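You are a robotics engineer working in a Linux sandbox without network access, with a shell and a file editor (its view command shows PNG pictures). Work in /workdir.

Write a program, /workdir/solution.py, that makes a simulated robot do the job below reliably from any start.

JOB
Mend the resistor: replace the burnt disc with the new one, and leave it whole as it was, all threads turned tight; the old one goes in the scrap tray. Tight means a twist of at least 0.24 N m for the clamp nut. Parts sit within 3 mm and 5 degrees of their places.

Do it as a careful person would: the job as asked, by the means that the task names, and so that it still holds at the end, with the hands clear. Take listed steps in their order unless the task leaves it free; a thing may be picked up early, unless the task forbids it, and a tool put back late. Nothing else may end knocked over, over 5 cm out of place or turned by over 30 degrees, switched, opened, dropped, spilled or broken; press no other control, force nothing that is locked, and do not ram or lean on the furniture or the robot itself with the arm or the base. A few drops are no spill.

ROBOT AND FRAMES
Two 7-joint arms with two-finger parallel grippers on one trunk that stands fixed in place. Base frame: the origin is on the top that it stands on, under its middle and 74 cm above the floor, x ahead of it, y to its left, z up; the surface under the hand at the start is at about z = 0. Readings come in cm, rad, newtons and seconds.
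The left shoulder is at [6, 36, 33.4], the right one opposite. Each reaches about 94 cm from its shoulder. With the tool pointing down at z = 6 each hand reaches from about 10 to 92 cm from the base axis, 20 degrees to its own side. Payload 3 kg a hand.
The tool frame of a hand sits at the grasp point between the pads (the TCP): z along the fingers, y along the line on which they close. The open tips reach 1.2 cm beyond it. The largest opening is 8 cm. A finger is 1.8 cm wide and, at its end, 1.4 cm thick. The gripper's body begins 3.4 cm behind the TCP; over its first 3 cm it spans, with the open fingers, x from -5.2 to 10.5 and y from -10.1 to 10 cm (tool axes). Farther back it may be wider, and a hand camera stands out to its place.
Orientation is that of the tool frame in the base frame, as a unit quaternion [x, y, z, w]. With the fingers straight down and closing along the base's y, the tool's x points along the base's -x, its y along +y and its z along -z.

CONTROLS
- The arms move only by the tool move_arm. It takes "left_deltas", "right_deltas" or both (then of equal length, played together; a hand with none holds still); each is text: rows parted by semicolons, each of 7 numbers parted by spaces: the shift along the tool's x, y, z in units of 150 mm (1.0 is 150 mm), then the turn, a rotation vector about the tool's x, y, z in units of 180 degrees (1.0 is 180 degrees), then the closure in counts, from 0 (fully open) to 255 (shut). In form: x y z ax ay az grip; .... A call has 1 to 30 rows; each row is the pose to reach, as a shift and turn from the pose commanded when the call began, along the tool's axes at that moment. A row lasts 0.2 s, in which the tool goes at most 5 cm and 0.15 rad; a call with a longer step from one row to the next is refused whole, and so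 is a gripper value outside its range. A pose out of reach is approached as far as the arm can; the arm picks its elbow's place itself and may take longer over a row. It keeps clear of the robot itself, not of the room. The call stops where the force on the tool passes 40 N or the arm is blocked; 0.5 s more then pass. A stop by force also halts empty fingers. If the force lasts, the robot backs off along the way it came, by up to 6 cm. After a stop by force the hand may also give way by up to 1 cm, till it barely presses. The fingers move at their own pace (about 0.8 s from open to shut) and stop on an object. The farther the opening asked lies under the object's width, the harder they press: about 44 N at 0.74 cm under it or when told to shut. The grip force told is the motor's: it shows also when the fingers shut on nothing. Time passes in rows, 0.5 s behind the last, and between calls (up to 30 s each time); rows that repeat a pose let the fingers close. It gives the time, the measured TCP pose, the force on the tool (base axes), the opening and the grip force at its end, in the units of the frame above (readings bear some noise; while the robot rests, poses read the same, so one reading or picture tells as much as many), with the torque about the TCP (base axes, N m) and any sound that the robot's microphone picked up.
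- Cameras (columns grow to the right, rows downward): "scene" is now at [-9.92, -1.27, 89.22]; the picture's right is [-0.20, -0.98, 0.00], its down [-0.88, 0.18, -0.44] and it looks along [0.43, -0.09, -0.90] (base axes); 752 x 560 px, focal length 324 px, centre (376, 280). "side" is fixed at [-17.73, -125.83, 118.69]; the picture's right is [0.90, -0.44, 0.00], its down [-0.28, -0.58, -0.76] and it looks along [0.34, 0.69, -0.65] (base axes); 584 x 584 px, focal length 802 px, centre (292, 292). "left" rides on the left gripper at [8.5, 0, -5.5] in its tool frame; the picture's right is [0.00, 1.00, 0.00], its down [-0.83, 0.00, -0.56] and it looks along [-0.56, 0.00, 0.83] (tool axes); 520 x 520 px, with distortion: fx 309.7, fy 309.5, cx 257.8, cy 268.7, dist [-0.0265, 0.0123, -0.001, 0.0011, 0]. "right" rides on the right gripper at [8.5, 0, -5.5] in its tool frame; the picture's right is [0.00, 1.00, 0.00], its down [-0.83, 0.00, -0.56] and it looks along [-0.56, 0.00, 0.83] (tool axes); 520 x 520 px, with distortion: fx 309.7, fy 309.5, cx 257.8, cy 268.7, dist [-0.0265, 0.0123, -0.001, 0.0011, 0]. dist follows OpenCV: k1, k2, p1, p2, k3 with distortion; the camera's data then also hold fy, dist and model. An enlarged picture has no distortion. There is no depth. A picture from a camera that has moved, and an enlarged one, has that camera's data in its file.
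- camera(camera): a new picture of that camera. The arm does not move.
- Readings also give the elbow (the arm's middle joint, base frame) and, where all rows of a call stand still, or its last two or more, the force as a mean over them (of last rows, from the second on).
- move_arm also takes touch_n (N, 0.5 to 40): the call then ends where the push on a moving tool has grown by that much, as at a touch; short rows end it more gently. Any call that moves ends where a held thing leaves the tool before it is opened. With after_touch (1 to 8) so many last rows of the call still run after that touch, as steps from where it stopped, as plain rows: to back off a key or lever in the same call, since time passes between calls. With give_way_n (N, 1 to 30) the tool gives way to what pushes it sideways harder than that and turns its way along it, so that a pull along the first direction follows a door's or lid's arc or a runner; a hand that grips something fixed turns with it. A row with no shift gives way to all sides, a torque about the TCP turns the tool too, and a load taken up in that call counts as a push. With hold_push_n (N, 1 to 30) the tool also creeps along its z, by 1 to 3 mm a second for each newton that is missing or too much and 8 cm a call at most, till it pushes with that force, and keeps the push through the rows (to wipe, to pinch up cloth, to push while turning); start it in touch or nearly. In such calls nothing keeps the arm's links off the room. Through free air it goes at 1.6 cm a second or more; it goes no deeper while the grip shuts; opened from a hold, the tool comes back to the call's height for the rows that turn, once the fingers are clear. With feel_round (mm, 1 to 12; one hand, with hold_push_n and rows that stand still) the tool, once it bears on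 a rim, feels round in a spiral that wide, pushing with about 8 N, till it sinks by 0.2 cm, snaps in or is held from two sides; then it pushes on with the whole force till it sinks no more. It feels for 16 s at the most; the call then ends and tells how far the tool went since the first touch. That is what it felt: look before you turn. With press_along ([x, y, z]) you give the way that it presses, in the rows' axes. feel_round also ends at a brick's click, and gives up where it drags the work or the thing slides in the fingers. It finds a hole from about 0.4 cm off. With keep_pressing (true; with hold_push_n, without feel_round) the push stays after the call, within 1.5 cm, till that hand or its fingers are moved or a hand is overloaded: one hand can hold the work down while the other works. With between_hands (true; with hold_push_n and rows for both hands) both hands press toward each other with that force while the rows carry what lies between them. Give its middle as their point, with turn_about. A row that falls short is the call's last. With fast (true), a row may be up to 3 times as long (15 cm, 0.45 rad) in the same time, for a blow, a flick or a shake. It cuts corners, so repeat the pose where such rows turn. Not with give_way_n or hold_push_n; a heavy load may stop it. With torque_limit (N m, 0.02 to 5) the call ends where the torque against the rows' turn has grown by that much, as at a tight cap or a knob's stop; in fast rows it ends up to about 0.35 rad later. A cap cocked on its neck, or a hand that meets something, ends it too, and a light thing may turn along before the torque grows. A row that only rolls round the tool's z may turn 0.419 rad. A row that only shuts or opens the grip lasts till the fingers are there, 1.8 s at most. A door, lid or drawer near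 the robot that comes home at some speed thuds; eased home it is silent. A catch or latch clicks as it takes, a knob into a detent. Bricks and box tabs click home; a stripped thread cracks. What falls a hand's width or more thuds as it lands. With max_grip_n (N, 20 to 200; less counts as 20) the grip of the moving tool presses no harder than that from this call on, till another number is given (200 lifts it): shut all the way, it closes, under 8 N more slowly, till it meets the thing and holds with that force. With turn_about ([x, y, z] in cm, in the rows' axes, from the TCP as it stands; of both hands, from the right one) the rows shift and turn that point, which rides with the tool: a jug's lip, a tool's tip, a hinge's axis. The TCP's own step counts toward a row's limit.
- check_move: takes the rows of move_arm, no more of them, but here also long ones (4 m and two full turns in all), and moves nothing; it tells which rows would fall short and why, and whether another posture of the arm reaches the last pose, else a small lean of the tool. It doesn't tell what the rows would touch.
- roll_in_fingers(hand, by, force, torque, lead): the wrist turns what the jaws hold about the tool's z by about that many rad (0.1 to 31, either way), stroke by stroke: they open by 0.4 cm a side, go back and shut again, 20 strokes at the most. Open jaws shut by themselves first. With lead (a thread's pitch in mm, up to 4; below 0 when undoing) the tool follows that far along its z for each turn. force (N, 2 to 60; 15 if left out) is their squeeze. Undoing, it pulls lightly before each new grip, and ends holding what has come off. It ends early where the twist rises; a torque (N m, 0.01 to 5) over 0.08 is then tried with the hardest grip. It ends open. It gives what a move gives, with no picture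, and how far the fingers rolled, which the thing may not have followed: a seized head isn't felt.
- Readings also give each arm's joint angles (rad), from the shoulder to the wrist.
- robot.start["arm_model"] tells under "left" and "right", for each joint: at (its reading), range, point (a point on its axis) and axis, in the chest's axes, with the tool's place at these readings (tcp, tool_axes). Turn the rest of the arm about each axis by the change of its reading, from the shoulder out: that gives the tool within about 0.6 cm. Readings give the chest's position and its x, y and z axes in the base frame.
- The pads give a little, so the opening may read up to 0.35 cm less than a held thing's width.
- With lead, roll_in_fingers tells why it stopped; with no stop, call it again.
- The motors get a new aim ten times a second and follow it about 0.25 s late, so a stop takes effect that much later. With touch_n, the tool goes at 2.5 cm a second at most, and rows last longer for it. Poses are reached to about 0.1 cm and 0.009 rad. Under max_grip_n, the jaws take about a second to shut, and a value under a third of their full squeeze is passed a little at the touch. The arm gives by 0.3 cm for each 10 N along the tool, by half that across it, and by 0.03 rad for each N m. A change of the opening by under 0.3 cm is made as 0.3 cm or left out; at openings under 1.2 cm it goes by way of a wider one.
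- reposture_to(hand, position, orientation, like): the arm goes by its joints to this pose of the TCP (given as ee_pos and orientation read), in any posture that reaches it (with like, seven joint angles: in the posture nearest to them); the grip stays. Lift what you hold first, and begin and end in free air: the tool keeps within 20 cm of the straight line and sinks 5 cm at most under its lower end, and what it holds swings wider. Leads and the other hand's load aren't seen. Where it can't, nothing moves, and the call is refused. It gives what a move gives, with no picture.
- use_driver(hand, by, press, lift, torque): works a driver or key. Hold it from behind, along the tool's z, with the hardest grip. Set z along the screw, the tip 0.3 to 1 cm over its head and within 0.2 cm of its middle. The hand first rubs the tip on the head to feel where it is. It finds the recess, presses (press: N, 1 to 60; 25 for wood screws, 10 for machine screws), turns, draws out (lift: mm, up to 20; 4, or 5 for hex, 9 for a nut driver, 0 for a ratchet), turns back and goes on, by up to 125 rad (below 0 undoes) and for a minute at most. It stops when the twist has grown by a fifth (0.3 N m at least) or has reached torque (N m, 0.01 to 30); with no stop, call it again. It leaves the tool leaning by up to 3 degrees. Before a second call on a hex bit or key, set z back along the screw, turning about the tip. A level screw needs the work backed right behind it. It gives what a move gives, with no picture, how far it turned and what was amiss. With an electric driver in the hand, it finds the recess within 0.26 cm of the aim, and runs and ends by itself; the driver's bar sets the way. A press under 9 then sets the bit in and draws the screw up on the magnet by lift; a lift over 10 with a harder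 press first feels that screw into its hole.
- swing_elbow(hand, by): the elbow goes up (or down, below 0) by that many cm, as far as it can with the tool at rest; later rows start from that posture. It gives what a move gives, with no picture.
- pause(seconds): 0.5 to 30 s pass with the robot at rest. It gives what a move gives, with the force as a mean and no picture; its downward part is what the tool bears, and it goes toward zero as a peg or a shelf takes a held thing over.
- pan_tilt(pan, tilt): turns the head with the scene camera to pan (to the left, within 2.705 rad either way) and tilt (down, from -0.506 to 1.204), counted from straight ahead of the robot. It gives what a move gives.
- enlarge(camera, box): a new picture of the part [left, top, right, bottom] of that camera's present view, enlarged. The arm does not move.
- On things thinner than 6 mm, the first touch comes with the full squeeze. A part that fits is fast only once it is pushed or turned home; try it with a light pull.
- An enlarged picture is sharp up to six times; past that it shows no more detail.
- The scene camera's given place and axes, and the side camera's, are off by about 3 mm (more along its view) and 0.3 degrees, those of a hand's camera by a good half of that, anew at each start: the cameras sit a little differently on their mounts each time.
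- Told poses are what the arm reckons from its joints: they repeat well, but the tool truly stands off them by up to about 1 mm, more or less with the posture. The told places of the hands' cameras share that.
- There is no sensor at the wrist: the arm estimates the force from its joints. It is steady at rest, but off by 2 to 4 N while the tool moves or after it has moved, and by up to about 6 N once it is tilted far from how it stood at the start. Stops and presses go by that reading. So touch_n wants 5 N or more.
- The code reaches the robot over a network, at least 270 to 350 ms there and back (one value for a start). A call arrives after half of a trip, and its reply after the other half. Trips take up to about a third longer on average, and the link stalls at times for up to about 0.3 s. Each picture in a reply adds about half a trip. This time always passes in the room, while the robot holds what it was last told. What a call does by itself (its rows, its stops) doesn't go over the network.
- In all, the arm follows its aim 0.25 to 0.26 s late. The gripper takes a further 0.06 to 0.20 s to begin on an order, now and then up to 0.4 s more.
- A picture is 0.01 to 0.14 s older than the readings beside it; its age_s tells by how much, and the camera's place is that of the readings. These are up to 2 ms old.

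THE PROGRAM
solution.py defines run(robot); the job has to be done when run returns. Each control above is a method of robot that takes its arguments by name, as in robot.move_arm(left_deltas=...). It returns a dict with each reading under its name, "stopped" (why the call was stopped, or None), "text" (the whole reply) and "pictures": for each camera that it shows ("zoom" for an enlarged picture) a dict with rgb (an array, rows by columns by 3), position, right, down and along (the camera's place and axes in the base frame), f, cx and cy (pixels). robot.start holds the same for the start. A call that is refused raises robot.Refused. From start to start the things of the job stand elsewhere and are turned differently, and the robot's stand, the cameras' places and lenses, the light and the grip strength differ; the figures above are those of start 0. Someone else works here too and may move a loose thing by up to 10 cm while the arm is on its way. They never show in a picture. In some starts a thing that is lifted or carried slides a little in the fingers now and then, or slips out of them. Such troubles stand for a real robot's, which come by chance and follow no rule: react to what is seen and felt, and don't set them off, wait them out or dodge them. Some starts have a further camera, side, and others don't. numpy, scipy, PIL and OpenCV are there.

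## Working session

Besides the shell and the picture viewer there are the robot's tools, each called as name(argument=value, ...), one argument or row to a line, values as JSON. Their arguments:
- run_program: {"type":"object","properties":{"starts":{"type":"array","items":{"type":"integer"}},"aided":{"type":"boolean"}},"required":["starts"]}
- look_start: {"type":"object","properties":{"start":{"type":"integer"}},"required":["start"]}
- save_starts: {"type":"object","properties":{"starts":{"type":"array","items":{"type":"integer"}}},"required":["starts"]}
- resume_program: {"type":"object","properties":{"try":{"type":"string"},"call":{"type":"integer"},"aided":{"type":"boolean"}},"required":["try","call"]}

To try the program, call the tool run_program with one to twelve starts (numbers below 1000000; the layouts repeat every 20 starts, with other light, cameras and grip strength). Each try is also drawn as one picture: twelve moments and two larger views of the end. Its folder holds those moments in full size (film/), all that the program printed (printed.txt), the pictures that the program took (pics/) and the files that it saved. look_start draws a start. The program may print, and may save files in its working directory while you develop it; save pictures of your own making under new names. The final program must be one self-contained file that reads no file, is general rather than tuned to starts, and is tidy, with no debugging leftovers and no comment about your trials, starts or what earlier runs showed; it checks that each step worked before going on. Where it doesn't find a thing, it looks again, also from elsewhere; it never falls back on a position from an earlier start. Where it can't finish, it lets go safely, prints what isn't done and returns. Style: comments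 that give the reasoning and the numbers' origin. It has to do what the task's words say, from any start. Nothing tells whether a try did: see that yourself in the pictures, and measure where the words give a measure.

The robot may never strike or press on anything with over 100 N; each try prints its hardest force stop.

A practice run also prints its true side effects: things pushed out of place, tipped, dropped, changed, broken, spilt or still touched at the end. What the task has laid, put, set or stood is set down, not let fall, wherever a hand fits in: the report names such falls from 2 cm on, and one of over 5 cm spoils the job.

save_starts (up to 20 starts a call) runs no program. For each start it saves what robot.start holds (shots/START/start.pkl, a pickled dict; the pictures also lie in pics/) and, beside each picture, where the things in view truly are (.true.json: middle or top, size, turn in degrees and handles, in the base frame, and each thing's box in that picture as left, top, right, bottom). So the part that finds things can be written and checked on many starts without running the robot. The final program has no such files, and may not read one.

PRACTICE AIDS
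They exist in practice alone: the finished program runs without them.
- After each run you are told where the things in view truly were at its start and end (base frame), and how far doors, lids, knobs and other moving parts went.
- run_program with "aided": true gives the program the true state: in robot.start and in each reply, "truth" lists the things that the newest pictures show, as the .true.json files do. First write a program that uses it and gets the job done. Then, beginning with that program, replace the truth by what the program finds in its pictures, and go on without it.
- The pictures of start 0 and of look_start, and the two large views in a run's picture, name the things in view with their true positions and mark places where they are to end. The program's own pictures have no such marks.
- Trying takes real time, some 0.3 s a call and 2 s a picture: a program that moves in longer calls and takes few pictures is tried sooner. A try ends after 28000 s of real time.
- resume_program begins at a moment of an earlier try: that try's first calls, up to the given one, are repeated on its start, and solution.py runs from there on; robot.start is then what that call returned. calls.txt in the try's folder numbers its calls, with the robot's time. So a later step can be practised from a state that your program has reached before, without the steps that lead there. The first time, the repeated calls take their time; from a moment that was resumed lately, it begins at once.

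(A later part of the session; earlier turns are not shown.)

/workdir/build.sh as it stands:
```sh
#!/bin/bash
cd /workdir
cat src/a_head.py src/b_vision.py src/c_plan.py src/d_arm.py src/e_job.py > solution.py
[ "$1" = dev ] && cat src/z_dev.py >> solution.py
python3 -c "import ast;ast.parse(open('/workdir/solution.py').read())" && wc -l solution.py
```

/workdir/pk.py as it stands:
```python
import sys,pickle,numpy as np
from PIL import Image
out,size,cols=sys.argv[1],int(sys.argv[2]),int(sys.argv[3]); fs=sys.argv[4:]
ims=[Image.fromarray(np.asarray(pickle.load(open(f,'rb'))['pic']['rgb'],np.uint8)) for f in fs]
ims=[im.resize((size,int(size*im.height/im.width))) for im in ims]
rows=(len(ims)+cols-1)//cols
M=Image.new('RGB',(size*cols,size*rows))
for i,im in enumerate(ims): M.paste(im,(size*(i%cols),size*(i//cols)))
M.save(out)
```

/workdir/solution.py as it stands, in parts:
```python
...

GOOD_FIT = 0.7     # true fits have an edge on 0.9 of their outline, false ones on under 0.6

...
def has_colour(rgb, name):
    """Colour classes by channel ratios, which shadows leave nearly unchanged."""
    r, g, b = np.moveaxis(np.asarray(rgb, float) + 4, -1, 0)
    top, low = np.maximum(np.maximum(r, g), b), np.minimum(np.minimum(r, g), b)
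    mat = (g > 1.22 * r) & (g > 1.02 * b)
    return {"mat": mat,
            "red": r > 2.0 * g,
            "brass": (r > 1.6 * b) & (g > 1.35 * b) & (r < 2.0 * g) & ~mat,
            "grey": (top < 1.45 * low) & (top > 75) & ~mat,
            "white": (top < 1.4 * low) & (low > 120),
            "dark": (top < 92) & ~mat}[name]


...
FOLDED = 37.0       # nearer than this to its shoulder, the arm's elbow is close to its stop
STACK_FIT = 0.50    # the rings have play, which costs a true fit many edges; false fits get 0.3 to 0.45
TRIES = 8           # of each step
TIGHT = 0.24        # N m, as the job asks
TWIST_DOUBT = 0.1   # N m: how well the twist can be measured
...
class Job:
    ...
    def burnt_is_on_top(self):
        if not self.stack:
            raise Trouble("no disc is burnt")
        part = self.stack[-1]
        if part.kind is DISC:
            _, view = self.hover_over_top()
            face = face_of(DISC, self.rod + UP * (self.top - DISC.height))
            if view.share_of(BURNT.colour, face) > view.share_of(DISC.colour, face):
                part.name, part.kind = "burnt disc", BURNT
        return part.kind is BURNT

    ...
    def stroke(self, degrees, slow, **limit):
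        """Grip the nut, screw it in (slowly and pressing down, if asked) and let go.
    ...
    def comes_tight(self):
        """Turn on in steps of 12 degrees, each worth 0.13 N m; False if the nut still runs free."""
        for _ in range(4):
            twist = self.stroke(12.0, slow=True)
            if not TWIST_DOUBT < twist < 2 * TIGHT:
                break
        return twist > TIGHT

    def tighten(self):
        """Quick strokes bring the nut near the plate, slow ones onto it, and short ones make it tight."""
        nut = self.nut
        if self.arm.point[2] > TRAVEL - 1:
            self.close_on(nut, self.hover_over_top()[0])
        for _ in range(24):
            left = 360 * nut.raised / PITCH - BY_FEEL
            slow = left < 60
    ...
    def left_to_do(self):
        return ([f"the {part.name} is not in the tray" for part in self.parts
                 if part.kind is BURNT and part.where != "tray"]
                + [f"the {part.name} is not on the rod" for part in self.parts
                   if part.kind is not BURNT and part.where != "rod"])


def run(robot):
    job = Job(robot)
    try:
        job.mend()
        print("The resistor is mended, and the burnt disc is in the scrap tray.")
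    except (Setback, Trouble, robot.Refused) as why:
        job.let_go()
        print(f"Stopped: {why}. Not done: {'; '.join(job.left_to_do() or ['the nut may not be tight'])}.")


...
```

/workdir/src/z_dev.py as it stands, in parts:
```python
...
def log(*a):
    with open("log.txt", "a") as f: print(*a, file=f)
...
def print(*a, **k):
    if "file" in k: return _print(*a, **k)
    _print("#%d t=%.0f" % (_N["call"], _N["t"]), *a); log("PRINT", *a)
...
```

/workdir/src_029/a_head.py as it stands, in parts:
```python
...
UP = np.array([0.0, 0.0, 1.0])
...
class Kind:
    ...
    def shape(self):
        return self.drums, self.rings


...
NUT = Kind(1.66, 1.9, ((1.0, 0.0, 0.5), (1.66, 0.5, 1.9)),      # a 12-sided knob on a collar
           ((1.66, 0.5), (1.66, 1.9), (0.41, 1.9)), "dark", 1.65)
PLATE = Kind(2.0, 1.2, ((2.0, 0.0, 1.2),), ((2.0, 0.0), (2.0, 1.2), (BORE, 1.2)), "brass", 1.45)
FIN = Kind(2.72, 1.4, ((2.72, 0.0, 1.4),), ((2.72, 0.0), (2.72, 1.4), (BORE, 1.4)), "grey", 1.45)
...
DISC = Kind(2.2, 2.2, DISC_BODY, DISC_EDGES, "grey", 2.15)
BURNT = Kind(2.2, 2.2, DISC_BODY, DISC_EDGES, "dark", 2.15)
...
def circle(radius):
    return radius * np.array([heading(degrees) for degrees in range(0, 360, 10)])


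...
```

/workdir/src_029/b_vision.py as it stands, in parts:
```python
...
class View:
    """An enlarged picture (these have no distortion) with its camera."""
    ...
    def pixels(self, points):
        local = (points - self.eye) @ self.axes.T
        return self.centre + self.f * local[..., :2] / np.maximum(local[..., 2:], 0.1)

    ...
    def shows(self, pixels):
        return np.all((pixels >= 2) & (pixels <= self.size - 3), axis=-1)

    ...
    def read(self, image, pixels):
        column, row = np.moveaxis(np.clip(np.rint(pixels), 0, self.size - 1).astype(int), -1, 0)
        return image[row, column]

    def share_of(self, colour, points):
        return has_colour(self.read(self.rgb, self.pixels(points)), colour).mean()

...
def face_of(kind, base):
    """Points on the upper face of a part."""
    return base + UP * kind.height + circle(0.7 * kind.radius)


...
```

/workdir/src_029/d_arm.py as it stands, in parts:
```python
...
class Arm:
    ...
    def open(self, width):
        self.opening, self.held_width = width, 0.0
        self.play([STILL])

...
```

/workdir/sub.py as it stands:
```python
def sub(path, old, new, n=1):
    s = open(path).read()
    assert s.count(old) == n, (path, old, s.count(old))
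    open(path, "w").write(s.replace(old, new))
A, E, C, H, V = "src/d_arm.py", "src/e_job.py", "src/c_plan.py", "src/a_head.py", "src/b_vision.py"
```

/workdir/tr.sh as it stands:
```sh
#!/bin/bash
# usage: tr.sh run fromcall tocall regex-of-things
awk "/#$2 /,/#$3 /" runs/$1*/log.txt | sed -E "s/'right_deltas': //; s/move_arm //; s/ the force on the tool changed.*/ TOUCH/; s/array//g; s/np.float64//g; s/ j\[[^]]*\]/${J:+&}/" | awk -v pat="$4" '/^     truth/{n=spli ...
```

```bash
cd /workdir && W=170 ./tr.sh 030_start18 261 296 "clamp nut|6.1\]" | cut -c1-170; python3 pk.py /tmp/a.png 520 2 runs/030_start20/p133.pkl runs/030_start20/p145.pkl
```

```text
  #261 478.4 {'1 rows'} p[31.07, -0.52, 17.23] F[0.9, 1.7, 2.2] Tz -0.03 w4.26  
        T; blue disc [31.1, -0.5, 6.1] -90.0 t0; clamp nut [31.1, -0.5, 16.6] -39.0 t0
   stroke -> 0.04
stroke(140.0, True)
  #262 481.0 {'8 rows'} p[30.99, -0.6, 17.31] F[-1.7, 2.0, -1.0] Tz -0.01 w4.26  
  #263 482.0 {'1 rows'} p[31.0, -0.49, 17.3] F[-1.1, 0.7, 1.1] Tz 0.01 w4.26  
  #264 483.8 {'1 rows'} p[31.03, -0.55, 17.3] F[1.0, 1.0, 0.5] Tz 0.06 w3.3  
  #265 491.5 {'30 rows', 'hold_push_n': 15.0, 'torque_limit': 0.35} p[31.02, -0.57, 17.26] F[0.1, 2.4, 1.6] Tz -0.14 w3.3 stopped in row 30 (right hand): the torque grew 
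        T; blue disc [31.1, -0.5, 6.1] -90.0 t0; clamp nut [31.1, -0.5, 16.5] -172.0 t0
  #266 492.6 {'1 rows'} p[31.02, -0.57, 17.26] F[-0.6, 2.8, 0.8] Tz -0.12 w3.3  
  #267 493.8 {'1 rows'} p[31.02, -0.57, 17.25] F[0.7, 2.8, 0.4] Tz -0.05 w4.3  
comes_tight()
stroke(12.0)
  #268 495.0 {'2 rows'} p[31.02, -0.57, 17.25] F[0.5, 2.7, 0.3] Tz -0.04 w4.3  
  #269 496.1 {'1 rows'} p[31.02, -0.57, 17.25] F[0.5, 2.6, 0.4] Tz -0.05 w4.3  
  #270 497.8 {'1 rows'} p[31.02, -0.58, 17.35] F[0.3, 2.3, 0.2] Tz -0.08 w3.3  
  #271 500.3 {'8 rows', 'hold_push_n': 15.0} p[31.02, -0.57, 17.34] F[-3.0, -5.2, 16.6] Tz 0.4 w3.3  
        T; blue disc [31.1, -0.5, 6.1] -90.0 t0; clamp nut [31.1, -0.5, 16.5] 177.0 t0
  #272 501.3 {'1 rows'} p[31.02, -0.57, 17.34] F[-0.9, -1.3, 5.5] Tz 0.43 w3.3  
  #273 502.9 {'1 rows'} p[31.02, -0.57, 17.33] F[0.5, 0.7, 1.0] Tz 0.01 w4.3  
   stroke -> 0.39
stroke(12.0)
  #274 504.2 {'2 rows'} p[31.02, -0.57, 17.34] F[0.8, 0.6, 1.1] Tz 0.01 w4.3  
  #275 505.2 {'1 rows'} p[31.03, -0.47, 17.13] F[0.3, 0.9, 0.0] Tz -0.01 w4.3  
  #276 506.9 {'1 rows'} p[31.04, -0.47, 17.13] F[1.1, 1.3, 0.2] Tz -0.06 w3.3  
  #277 509.4 {'8 rows', 'hold_push_n': 15.0} p[31.07, -0.42, 17.08] F[-2.3, 0.7, 12.0] Tz 0.41 w3.31  
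        T; blue disc [31.1, -0.5, 6.1] -90.0 t0; clamp nut [31.1, -0.5, 16.5] 169.0 t0
  #278 510.4 {'1 rows'} p[31.07, -0.42, 17.08] F[-0.9, 2.7, 5.1] Tz 0.34 w3.31  
  #279 512.6 {'1 rows'} p[31.07, -0.42, 17.07] F[0.8, 1.6, 0.5] Tz 0.03 w4.21  
   stroke -> 0.38
stroke(12.0)
  #280 513.8 {'2 rows'} p[31.07, -0.41, 17.07] F[0.6, 1.8, 0.6] Tz 0.03 w4.21  
  #281 514.9 {'1 rows'} p[30.99, -0.64, 17.06] F[0.2, 1.5, -1.4] Tz -0.06 w4.21  
  #282 516.3 {'1 rows'} p[31.03, -0.64, 17.07] F[3.6, 3.0, -1.0] Tz -0.11 w3.31  
  #283 518.8 {'8 rows', 'hold_push_n': 15.0} p[31.06, -0.51, 16.95] F[1.0, 0.1, 10.7] Tz 0.1 w3.28  
  #284 519.8 {'1 rows'} p[31.06, -0.51, 16.95] F[3.6, 3.9, 1.7] Tz -0.16 w3.26  
  #285 521.5 {'1 rows'} p[31.06, -0.51, 16.95] F[0.4, 1.8, -0.7] Tz -0.06 w4.26  
   stroke -> 0.16
stroke(12.0)
  #286 522.7 {'2 rows'} p[31.06, -0.51, 16.95] F[0.7, 1.9, -0.5] Tz -0.07 w4.26  
  #287 523.7 {'1 rows'} p[30.95, -0.63, 17.01] F[-0.3, 2.6, -1.2] Tz -0.01 w4.26  
  #288 525.5 {'1 rows'} p[30.99, -0.63, 17.02] F[5.0, 2.9, -0.9] Tz -0.11 w3.25  
  #289 528.0 {'8 rows', 'hold_push_n': 15.0} p[31.04, -0.53, 16.94] F[-0.5, -2.4, 17.7] Tz 0.31 w3.19  
        T; blue disc [31.1, -0.5, 6.1] -90.0 t0; clamp nut [31.1, -0.5, 16.5] 165.0 t0
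  #290 529.0 {'1 rows'} p[31.05, -0.53, 16.93] F[2.9, 4.2, 1.5] Tz 0.33 w3.19  
  #291 530.6 {'1 rows'} p[31.04, -0.53, 16.93] F[-0.1, 0.9, 1.5] Tz -0.02 w4.19  
   stroke -> 0.33
   comes_tight -> True
  #292 531.9 {'2 rows'} p[30.93, -0.65, 22.4] F[-0.6, 2.1, -2.1] Tz 0.03 w4.19  
shows_on_rod(Kind(radius=1.66, height=1.9, drums=((1.0, 0.0, 0.5), (1.66, 0.5, 1.9)), rings=((1.66, 0.5), (1.66, 1.9), (0.41, 1.9)), colour='dark', hold=1.65), 15.6)
  #293 enlarge {'camera': 'right', 'box': [154, 172, 360, 379]} 
     fits [([31.021, -0.539, 15.603], (0.96)), ([30.972, -0.605, 15.723], (0.96))]
   shows_on_rod -> True
go_home()
  #294 check_move {'11 rows'} every row is in reach
  #295 536.7 {'15 rows'} p[36.17, -53.82, 44.23] F[-0.1, 1.8, 0.1] Tz 0.05 w4.19  
  #296 538.0 reposture_to {'hand': 'right', 'position': [36.0, -54.0, 44.0], 'like': [0.058, -0.19, 0.077, 2.229, 0.017, 1.105, 0.126], 'orientation': [0.0, 1.0, 0.0, 6.1awk: warning: escape sequence `\]' treated as plain `]'
```

View /tmp/a.png

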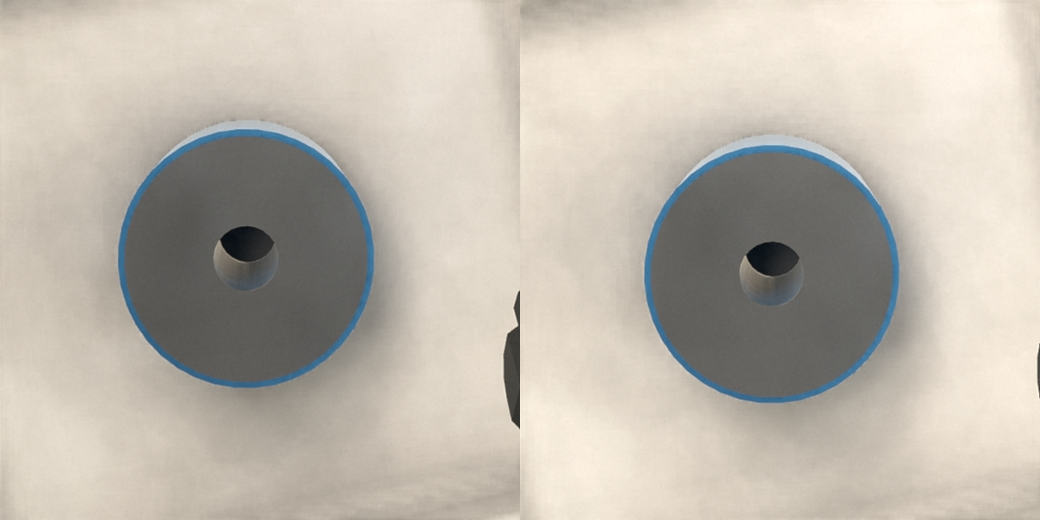

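```bash
cd /workdir && cat off.py; cat > t_col.py <<'EOF'
from off import *
import glob, pickle, re, os
rows=[]
for d in sorted(glob.glob('runs/0[23][0-9]_start*')):
    if not os.path.exists(d+'/log.txt') or d < 'runs/022': continue
    fs=sorted(glob.glob(d+'/p*.pkl'))
    if len(fs)<20: continue
    gain=None; tr={}
    for f in fs:
        P=pickle.load(open(f,'rb')); pic=P['pic']
        if pic['rgb'].shape[0]!=pic['rgb'].shape[1]: continue
        v=View(pic,gain=gain if gain is not None else 1.0)
        own = gain is None or v.gain is not gain
        gain=v.gain
        if np.ndim(gain)==0: gain=None; continue
        for t in P['truth'] or []:
            if 'centre' not in t: continue
            k={'new disc':DISC,'blue disc':DISC,'burnt disc':BURNT,'cooling fin':FIN,'brass pressure plate':PLATE,'clamp nut':NUT}.get(t['name'])
            if k is None or t['centre'][2]>2.5: continue
            base=np.array(t['centre'])-UP*k.height/2
            px=v.pixels(face_of(k,base))
            if not v.shows(px).all() or np.linalg.norm(v.pixels(base)-260)>90: continue
            rgb=np.median(v.read(v.rgb,px),0)
            rows.append((t['name'],own,rgb.max(),v.share_of(k.colour,face_of(k,base)),gain.round(2).tolist(),rgb.round(),f))
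for n in sorted({r[0] for r in rows}):
    for own in (True,False):
        rr=sorted([r for r in rows if r[0]==n and r[1]==own],key=lambda r:r[2])
        if rr: print(n,own,len(rr),[int(r[2]) for r in rr], 'min share',min(r[3] for r in rr))
for r in rows:
    if r[3]<0.8: print(r)
EOF
python3 t_col.py
```

```text
import pickle, json, numpy as np, glob
src = "".join(open(f"/workdir/src/{n}.py").read() for n in ("a_head","b_vision","c_plan","d_arm","e_job"))
exec(src)
np.set_printoptions(precision=2, suppress=True, linewidth=220)
class R:
    Refused = Exception
    def __init__(s, k): s.start = pickle.load(open(f"/workdir/shots/{k}/start.pkl","rb"))
def truth(k):
    out = {}
    for f in sorted(glob.glob(f"/workdir/shots/{k}/pics/*.true.json")):
        d = json.load(open(f))
        for t in (d if isinstance(d, list) else d.get("things", d)):
            out.setdefault(t["name"], t)
    return out
if __name__ == "__main__":
    print(truth(11))
blue disc True 35 [87, 111, 118, 119, 120, 122, 122, 122, 122, 124, 124, 126, 126, 127, 127, 128, 128, 129, 129, 129, 130, 130, 131, 133, 133, 133, 139, 140, 141, 141, 144, 145, 146, 146, 154] min share 1.0
brass pressure plate True 37 [103, 107, 126, 129, 130, 131, 133, 135, 136, 137, 137, 138, 138, 140, 140, 140, 141, 142, 143, 143, 145, 145, 145, 146, 147, 148, 148, 148, 149, 149, 152, 152, 156, 161, 183, 202, 217] min share 0.0
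burnt disc False 17 [38, 41, 42, 43, 45, 46, 51, 51, 52, 54, 56, 57, 58, 60, 64, 65, 66] min share 1.0
clamp nut True 37 [37, 38, 38, 39, 39, 40, 41, 41, 41, 42, 42, 42, 42, 42, 42, 43, 43, 43, 43, 43, 44, 44, 44, 44, 44, 45, 45, 45, 46, 46, 47, 47, 47, 47, 89, 101, 108] min share 0.0
cooling fin True 34 [72, 114, 117, 120, 122, 124, 126, 126, 127, 129, 129, 129, 130, 130, 130, 130, 130, 131, 131, 131, 132, 132, 133, 136, 138, 139, 140, 140, 141, 143, 143, 143, 151, 152] min share 0.6111111111111112
new disc False 18 [70, 77, 83, 84, 85, 87, 88, 88, 89, 99, 100, 100, 102, 103, 106, 109, 109, 110] min share 0.5
('clamp nut', True, np.float32(108.5), np.float64(0.0), [0.88, 0.85, 0.82], array([108., 105., 103.], dtype=float32), 'runs/022_start12/p156.pkl')
('clamp nut', True, np.float32(42.682926), np.float64(0.5277777777777778), [0.85, 0.84, 0.8], array([43., 41., 40.], dtype=float32), 'runs/022_start12/p194.pkl')
('brass pressure plate', True, np.float32(107.333336), np.float64(0.25), [0.78, 0.78, 0.76], array([107., 106., 101.], dtype=float32), 'runs/024_start15/p156.pkl')
('cooling fin', True, np.float32(72.5), np.float64(0.6111111111111112), [0.83, 0.84, 0.82], array([72., 72., 71.], dtype=float32), 'runs/024_start19/p140.pkl')
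('clamp nut', True, np.float32(101.397064), np.float64(0.19444444444444445), [1.03, 1.02, 1.01], array([101.,  98.,  95.], dtype=float32), 'runs/024_start9/p181.pkl')
('new disc', False, np.float32(70.76923), np.float64(0.5), [0.75, 0.77, 0.78], array([71., 71., 70.], dtype=float32), 'runs/030_start20/p133.pkl')
('clamp nut', True, np.float32(89.90826), np.float64(0.3611111111111111), [0.91, 0.92, 0.93], array([82., 90., 84.], dtype=float32), 'runs/030_start20/p169.pkl')
('brass pressure plate', True, np.float32(103.05085), np.float64(0.0), [1.37, 1.37, 1.36], array([101., 102., 103.], dtype=float32), 'runs/030_start23/p182.pkl')
```

```bash
cd /workdir && cat > t_col2.py <<'EOF'
from off import *
import glob, pickle, re, os
rows=[]
for d in sorted(glob.glob('runs/0[123][0-9]_start*')):
    if not os.path.exists(d+'/log.txt') or d < 'runs/018': continue
    L=open(d+'/log.txt').read()
    for m in re.finditer(r'burnt_is_on_top\(\)\n(?:(?!burnt_is_on_top).*\n)*?  #(\d+) enlarge.*\n(?:(?!burnt_is_on_top).*\n)*?   rod (\[.*\])\n   burnt_is_on_top -> (\w+)', L):
        P=pickle.load(open(d+'/p%03d.pkl'%int(m[1]),'rb')); v=View(P['pic'])
        rod=np.array(eval(m[2])); z=8.6 if m[3]=='True' else 12.2
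        base=rod+UP*z
        rgb=np.median(v.read(v.rgb,v.pixels(face_of(DISC,base))),0)
        ring=np.stack([v.read(v.rgb,v.pixels(base+UP*2.15+circle(r))) for r in np.arange(1.95,2.4,0.04)])+4
        blue=((ring[...,2]>1.5*ring[...,0])&(ring[...,2]>1.1*ring[...,1])).any(0).mean()
        rows.append((m[3],int(rgb.max()),round(blue,2),np.ndim(v.gain),d[5:],m[1]))
for r in sorted(rows): print(r)
EOF
python3 t_col2.py; python3 pk.py /tmp/a.png 400 3 runs/024_start19/p140.pkl runs/030_start23/p182.pkl runs/022_start12/p156.pkl
```

```text
('False', 98, np.float64(0.92), 1, '024_start19', '79')
('False', 99, np.float64(0.72), 1, '024_start14', '78')
('False', 99, np.float64(0.92), 1, '022_start8', '79')
('False', 100, np.float64(0.92), 1, '024_start11', '79')
('False', 100, np.float64(0.94), 1, '022_start11', '79')
('False', 101, np.float64(0.94), 1, '018_start3', '72')
('False', 102, np.float64(0.72), 1, '024_start16', '79')
('False', 104, np.float64(0.92), 1, '030_start17', '79')
('False', 104, np.float64(0.94), 1, '018_start7', '72')
('False', 105, np.float64(0.94), 1, '018_start4', '72')
('False', 106, np.float64(0.94), 1, '024_start15', '78')
('False', 106, np.float64(0.94), 1, '030_start20', '78')
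('False', 109, np.float64(0.92), 1, '018_start0', '71')
('False', 109, np.float64(0.92), 1, '018_start5', '72')
('False', 109, np.float64(0.92), 1, '030_start18', '78')
('False', 110, np.float64(0.92), 1, '020_start4', '78')
('False', 111, np.float64(0.89), 1, '030_start25', '78')
('False', 111, np.float64(0.92), 1, '020_start7', '81')
('False', 111, np.float64(0.94), 1, '022_start10', '78')
('False', 113, np.float64(0.64), 1, '024_start9', '78')
('False', 113, np.float64(0.94), 1, '018_start6', '71')
('False', 115, np.float64(0.53), 1, '022_start12', '78')
('False', 115, np.float64(0.92), 1, '020_start2', '81')
('False', 120, np.float64(0.94), 1, '022_start13', '79')
('False', 121, np.float64(0.92), 1, '030_start26', '78')
('False', 124, np.float64(0.92), 1, '030_start23', '79')
('False', 129, np.float64(0.94), 1, '020_start1', '79')
('True', 44, np.float64(0.0), 1, '022_start11', '114')
('True', 44, np.float64(0.0), 1, '024_start11', '114')
('True', 46, np.float64(0.0), 1, '018_start7', '102')
('True', 47, np.float64(0.0), 1, '018_start3', '102')
('True', 48, np.float64(0.0), 1, '030_start26', '133')
('True', 49, np.float64(0.0), 1, '030_start17', '114')
('True', 50, np.float64(0.0), 1, '030_start20', '113')
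('True', 51, np.float64(0.0), 1, '018_start5', '113')
('True', 51, np.float64(0.0), 1, '022_start10', '113')
('True', 51, np.float64(0.0), 1, '024_start14', '113')
('True', 51, np.float64(0.0), 1, '024_start19', '114')
('True', 52, np.float64(0.0), 1, '018_start0', '101')
('True', 52, np.float64(0.0), 1, '020_start4', '113')
('True', 52, np.float64(0.0), 1, '024_start9', '139')
('True', 52, np.float64(0.0), 1, '030_start18', '119')
('True', 53, np.float64(0.0), 1, '018_start6', '101')
('True', 53, np.float64(0.0), 1, '030_start25', '113')
('True', 54, np.float64(0.0), 1, '020_start2', '149')
('True', 54, np.float64(0.0), 1, '022_start12', '114')
('True', 54, np.float64(0.0), 1, '022_start8', '123')
('True', 54, np.float64(0.0), 1, '024_start16', '114')
('True', 56, np.float64(0.0), 1, '020_start7', '116')
('True', 57, np.float64(0.0), 1, '024_start15', '114')
('True', 58, np.float64(0.0), 1, '022_start13', '115')
('True', 58, np.float64(0.0), 1, '030_start23', '124')
('True', 59, np.float64(0.0), 1, '020_start1', '115')
```

View /tmp/a.png

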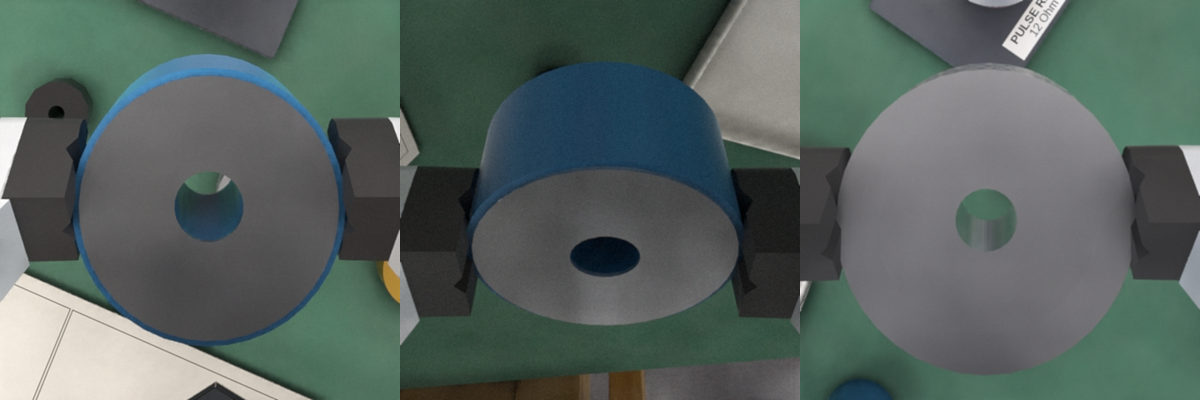

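```bash
cd /workdir && python3 - <<'EOF'
from sub import *
sub(V, '''    """Colour classes by channel ratios, which shadows leave nearly unchanged."""''',
 '''    """Colour classes by channel ratios, which shadows leave nearly unchanged.

    In plain light a sound face is about 110 bright and a burnt one 50: "black" parts the two.
    "grey" and "dark" are wider, for pictures whose exposure is not known.
    """''')
sub(V, '(top < 1.45 * low) & (top > 75) & ~mat', '(top < 1.45 * low) & (top > 55) & ~mat')
sub(V, '''            "dark": (top < 92) & ~mat}[name]''', '''            "dark": (top < 92) & ~mat,
            "black": (top < 78) & ~mat}[name]''')
sub(E, '''            face = face_of(DISC, self.rod + UP * (self.top - DISC.height))
            if view.share_of(BURNT.colour, face) > view.share_of(DISC.colour, face):''',
'''            if view.share_of("black", face_of(DISC, self.rod + UP * (self.top - DISC.height))) > 0.5:''')
sub(E, '''        """Turn on in steps of 12 degrees, each worth 0.13 N m; False if the nut still runs free."""
        for _ in range(4):
            twist = self.stroke(12.0, slow=True)
            if not TWIST_DOUBT < twist < 2 * TIGHT:
                break
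        return twist > TIGHT
''', '''        """Turn on in steps of 12 degrees, each worth 0.13 N m; False if the nut still runs free.

        A reading is noisy, and drops where the pads slip over a corner of the knob. So the nut
        counts as tight once the readings' excess over the asked twist adds up to three doubts.
        """
        twists = np.empty(0)
        for _ in range(8):
            twists = np.append(twists, self.stroke(12.0, slow=True))
            if np.maximum(twists - TIGHT, 0).sum() > 3 * TWIST_DOUBT:
                return True
            if twists.mean() < TWIST_DOUBT:
                break
        return False
''')
sub(E, '''        return ([f"the {part.name} is not in the tray" for part in self.parts
                 if part.kind is BURNT and part.where != "tray"]
                + [f"the {part.name} is not on the rod" for part in self.parts
                   if part.kind is not BURNT and part.where != "rod"])
''', '''        undone = [f"the {part.name} is not on the rod" for part in self.parts
                  if part.kind is not BURNT and part.where != "rod"]
        if not any(part.where == "tray" for part in self.parts):
            undone.append("the burnt disc is not in the tray")
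        return "; ".join(undone + ["the nut is not known to be tight"])
''')
sub(E, '''{'; '.join(job.left_to_do() or ['the nut may not be tight'])}.")''', '''{job.left_to_do()}.")''')
sub(V, "GOOD_FIT = 0.7     # true fits have an edge on 0.9 of their outline, false ones on under 0.6",
       "GOOD_FIT = 0.7     # a true outline has an edge nearly all along it, a chance one on about half")
sub(E, "STACK_FIT = 0.50    # the rings have play, which costs a true fit many edges; false fits get 0.3 to 0.45",
       "STACK_FIT = 0.5     # lower than GOOD_FIT: the rings have play, which costs a true fit many edges")
EOF
./build.sh; awk 'length>100' solution.py | wc -l; awk 'length>100 {print FILENAME": "length}' solution.py | sort | uniq -c; python3 -m pyflakes solution.py 2>&1 | head; python3 -m black --version; python3 -m ruff --version; cat runs/030_start18/calls.txt | sed -n 265,275p | cut -c1-250
```

```text
1308 solution.py
37
     15 solution.py: 101
      7 solution.py: 102
      3 solution.py: 103
      3 solution.py: 104
      5 solution.py: 105
      3 solution.py: 106
      1 solution.py: 107
python3.13: No module named pyflakes
265 491.5 s move_arm
266 492.6 s move_arm
267 493.8 s move_arm
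268 495.0 s move_arm
269 496.1 s move_arm
270 497.8 s move_arm
271 500.3 s move_arm
272 501.3 s move_arm
273 502.9 s move_arm
274 504.2 s move_arm
275 505.2 s move_arm
python3.13: No module named black
python3.13: No module named ruff
```

```bash
cd /workdir && ./build.sh dev
```

```text
1389 solution.py
```

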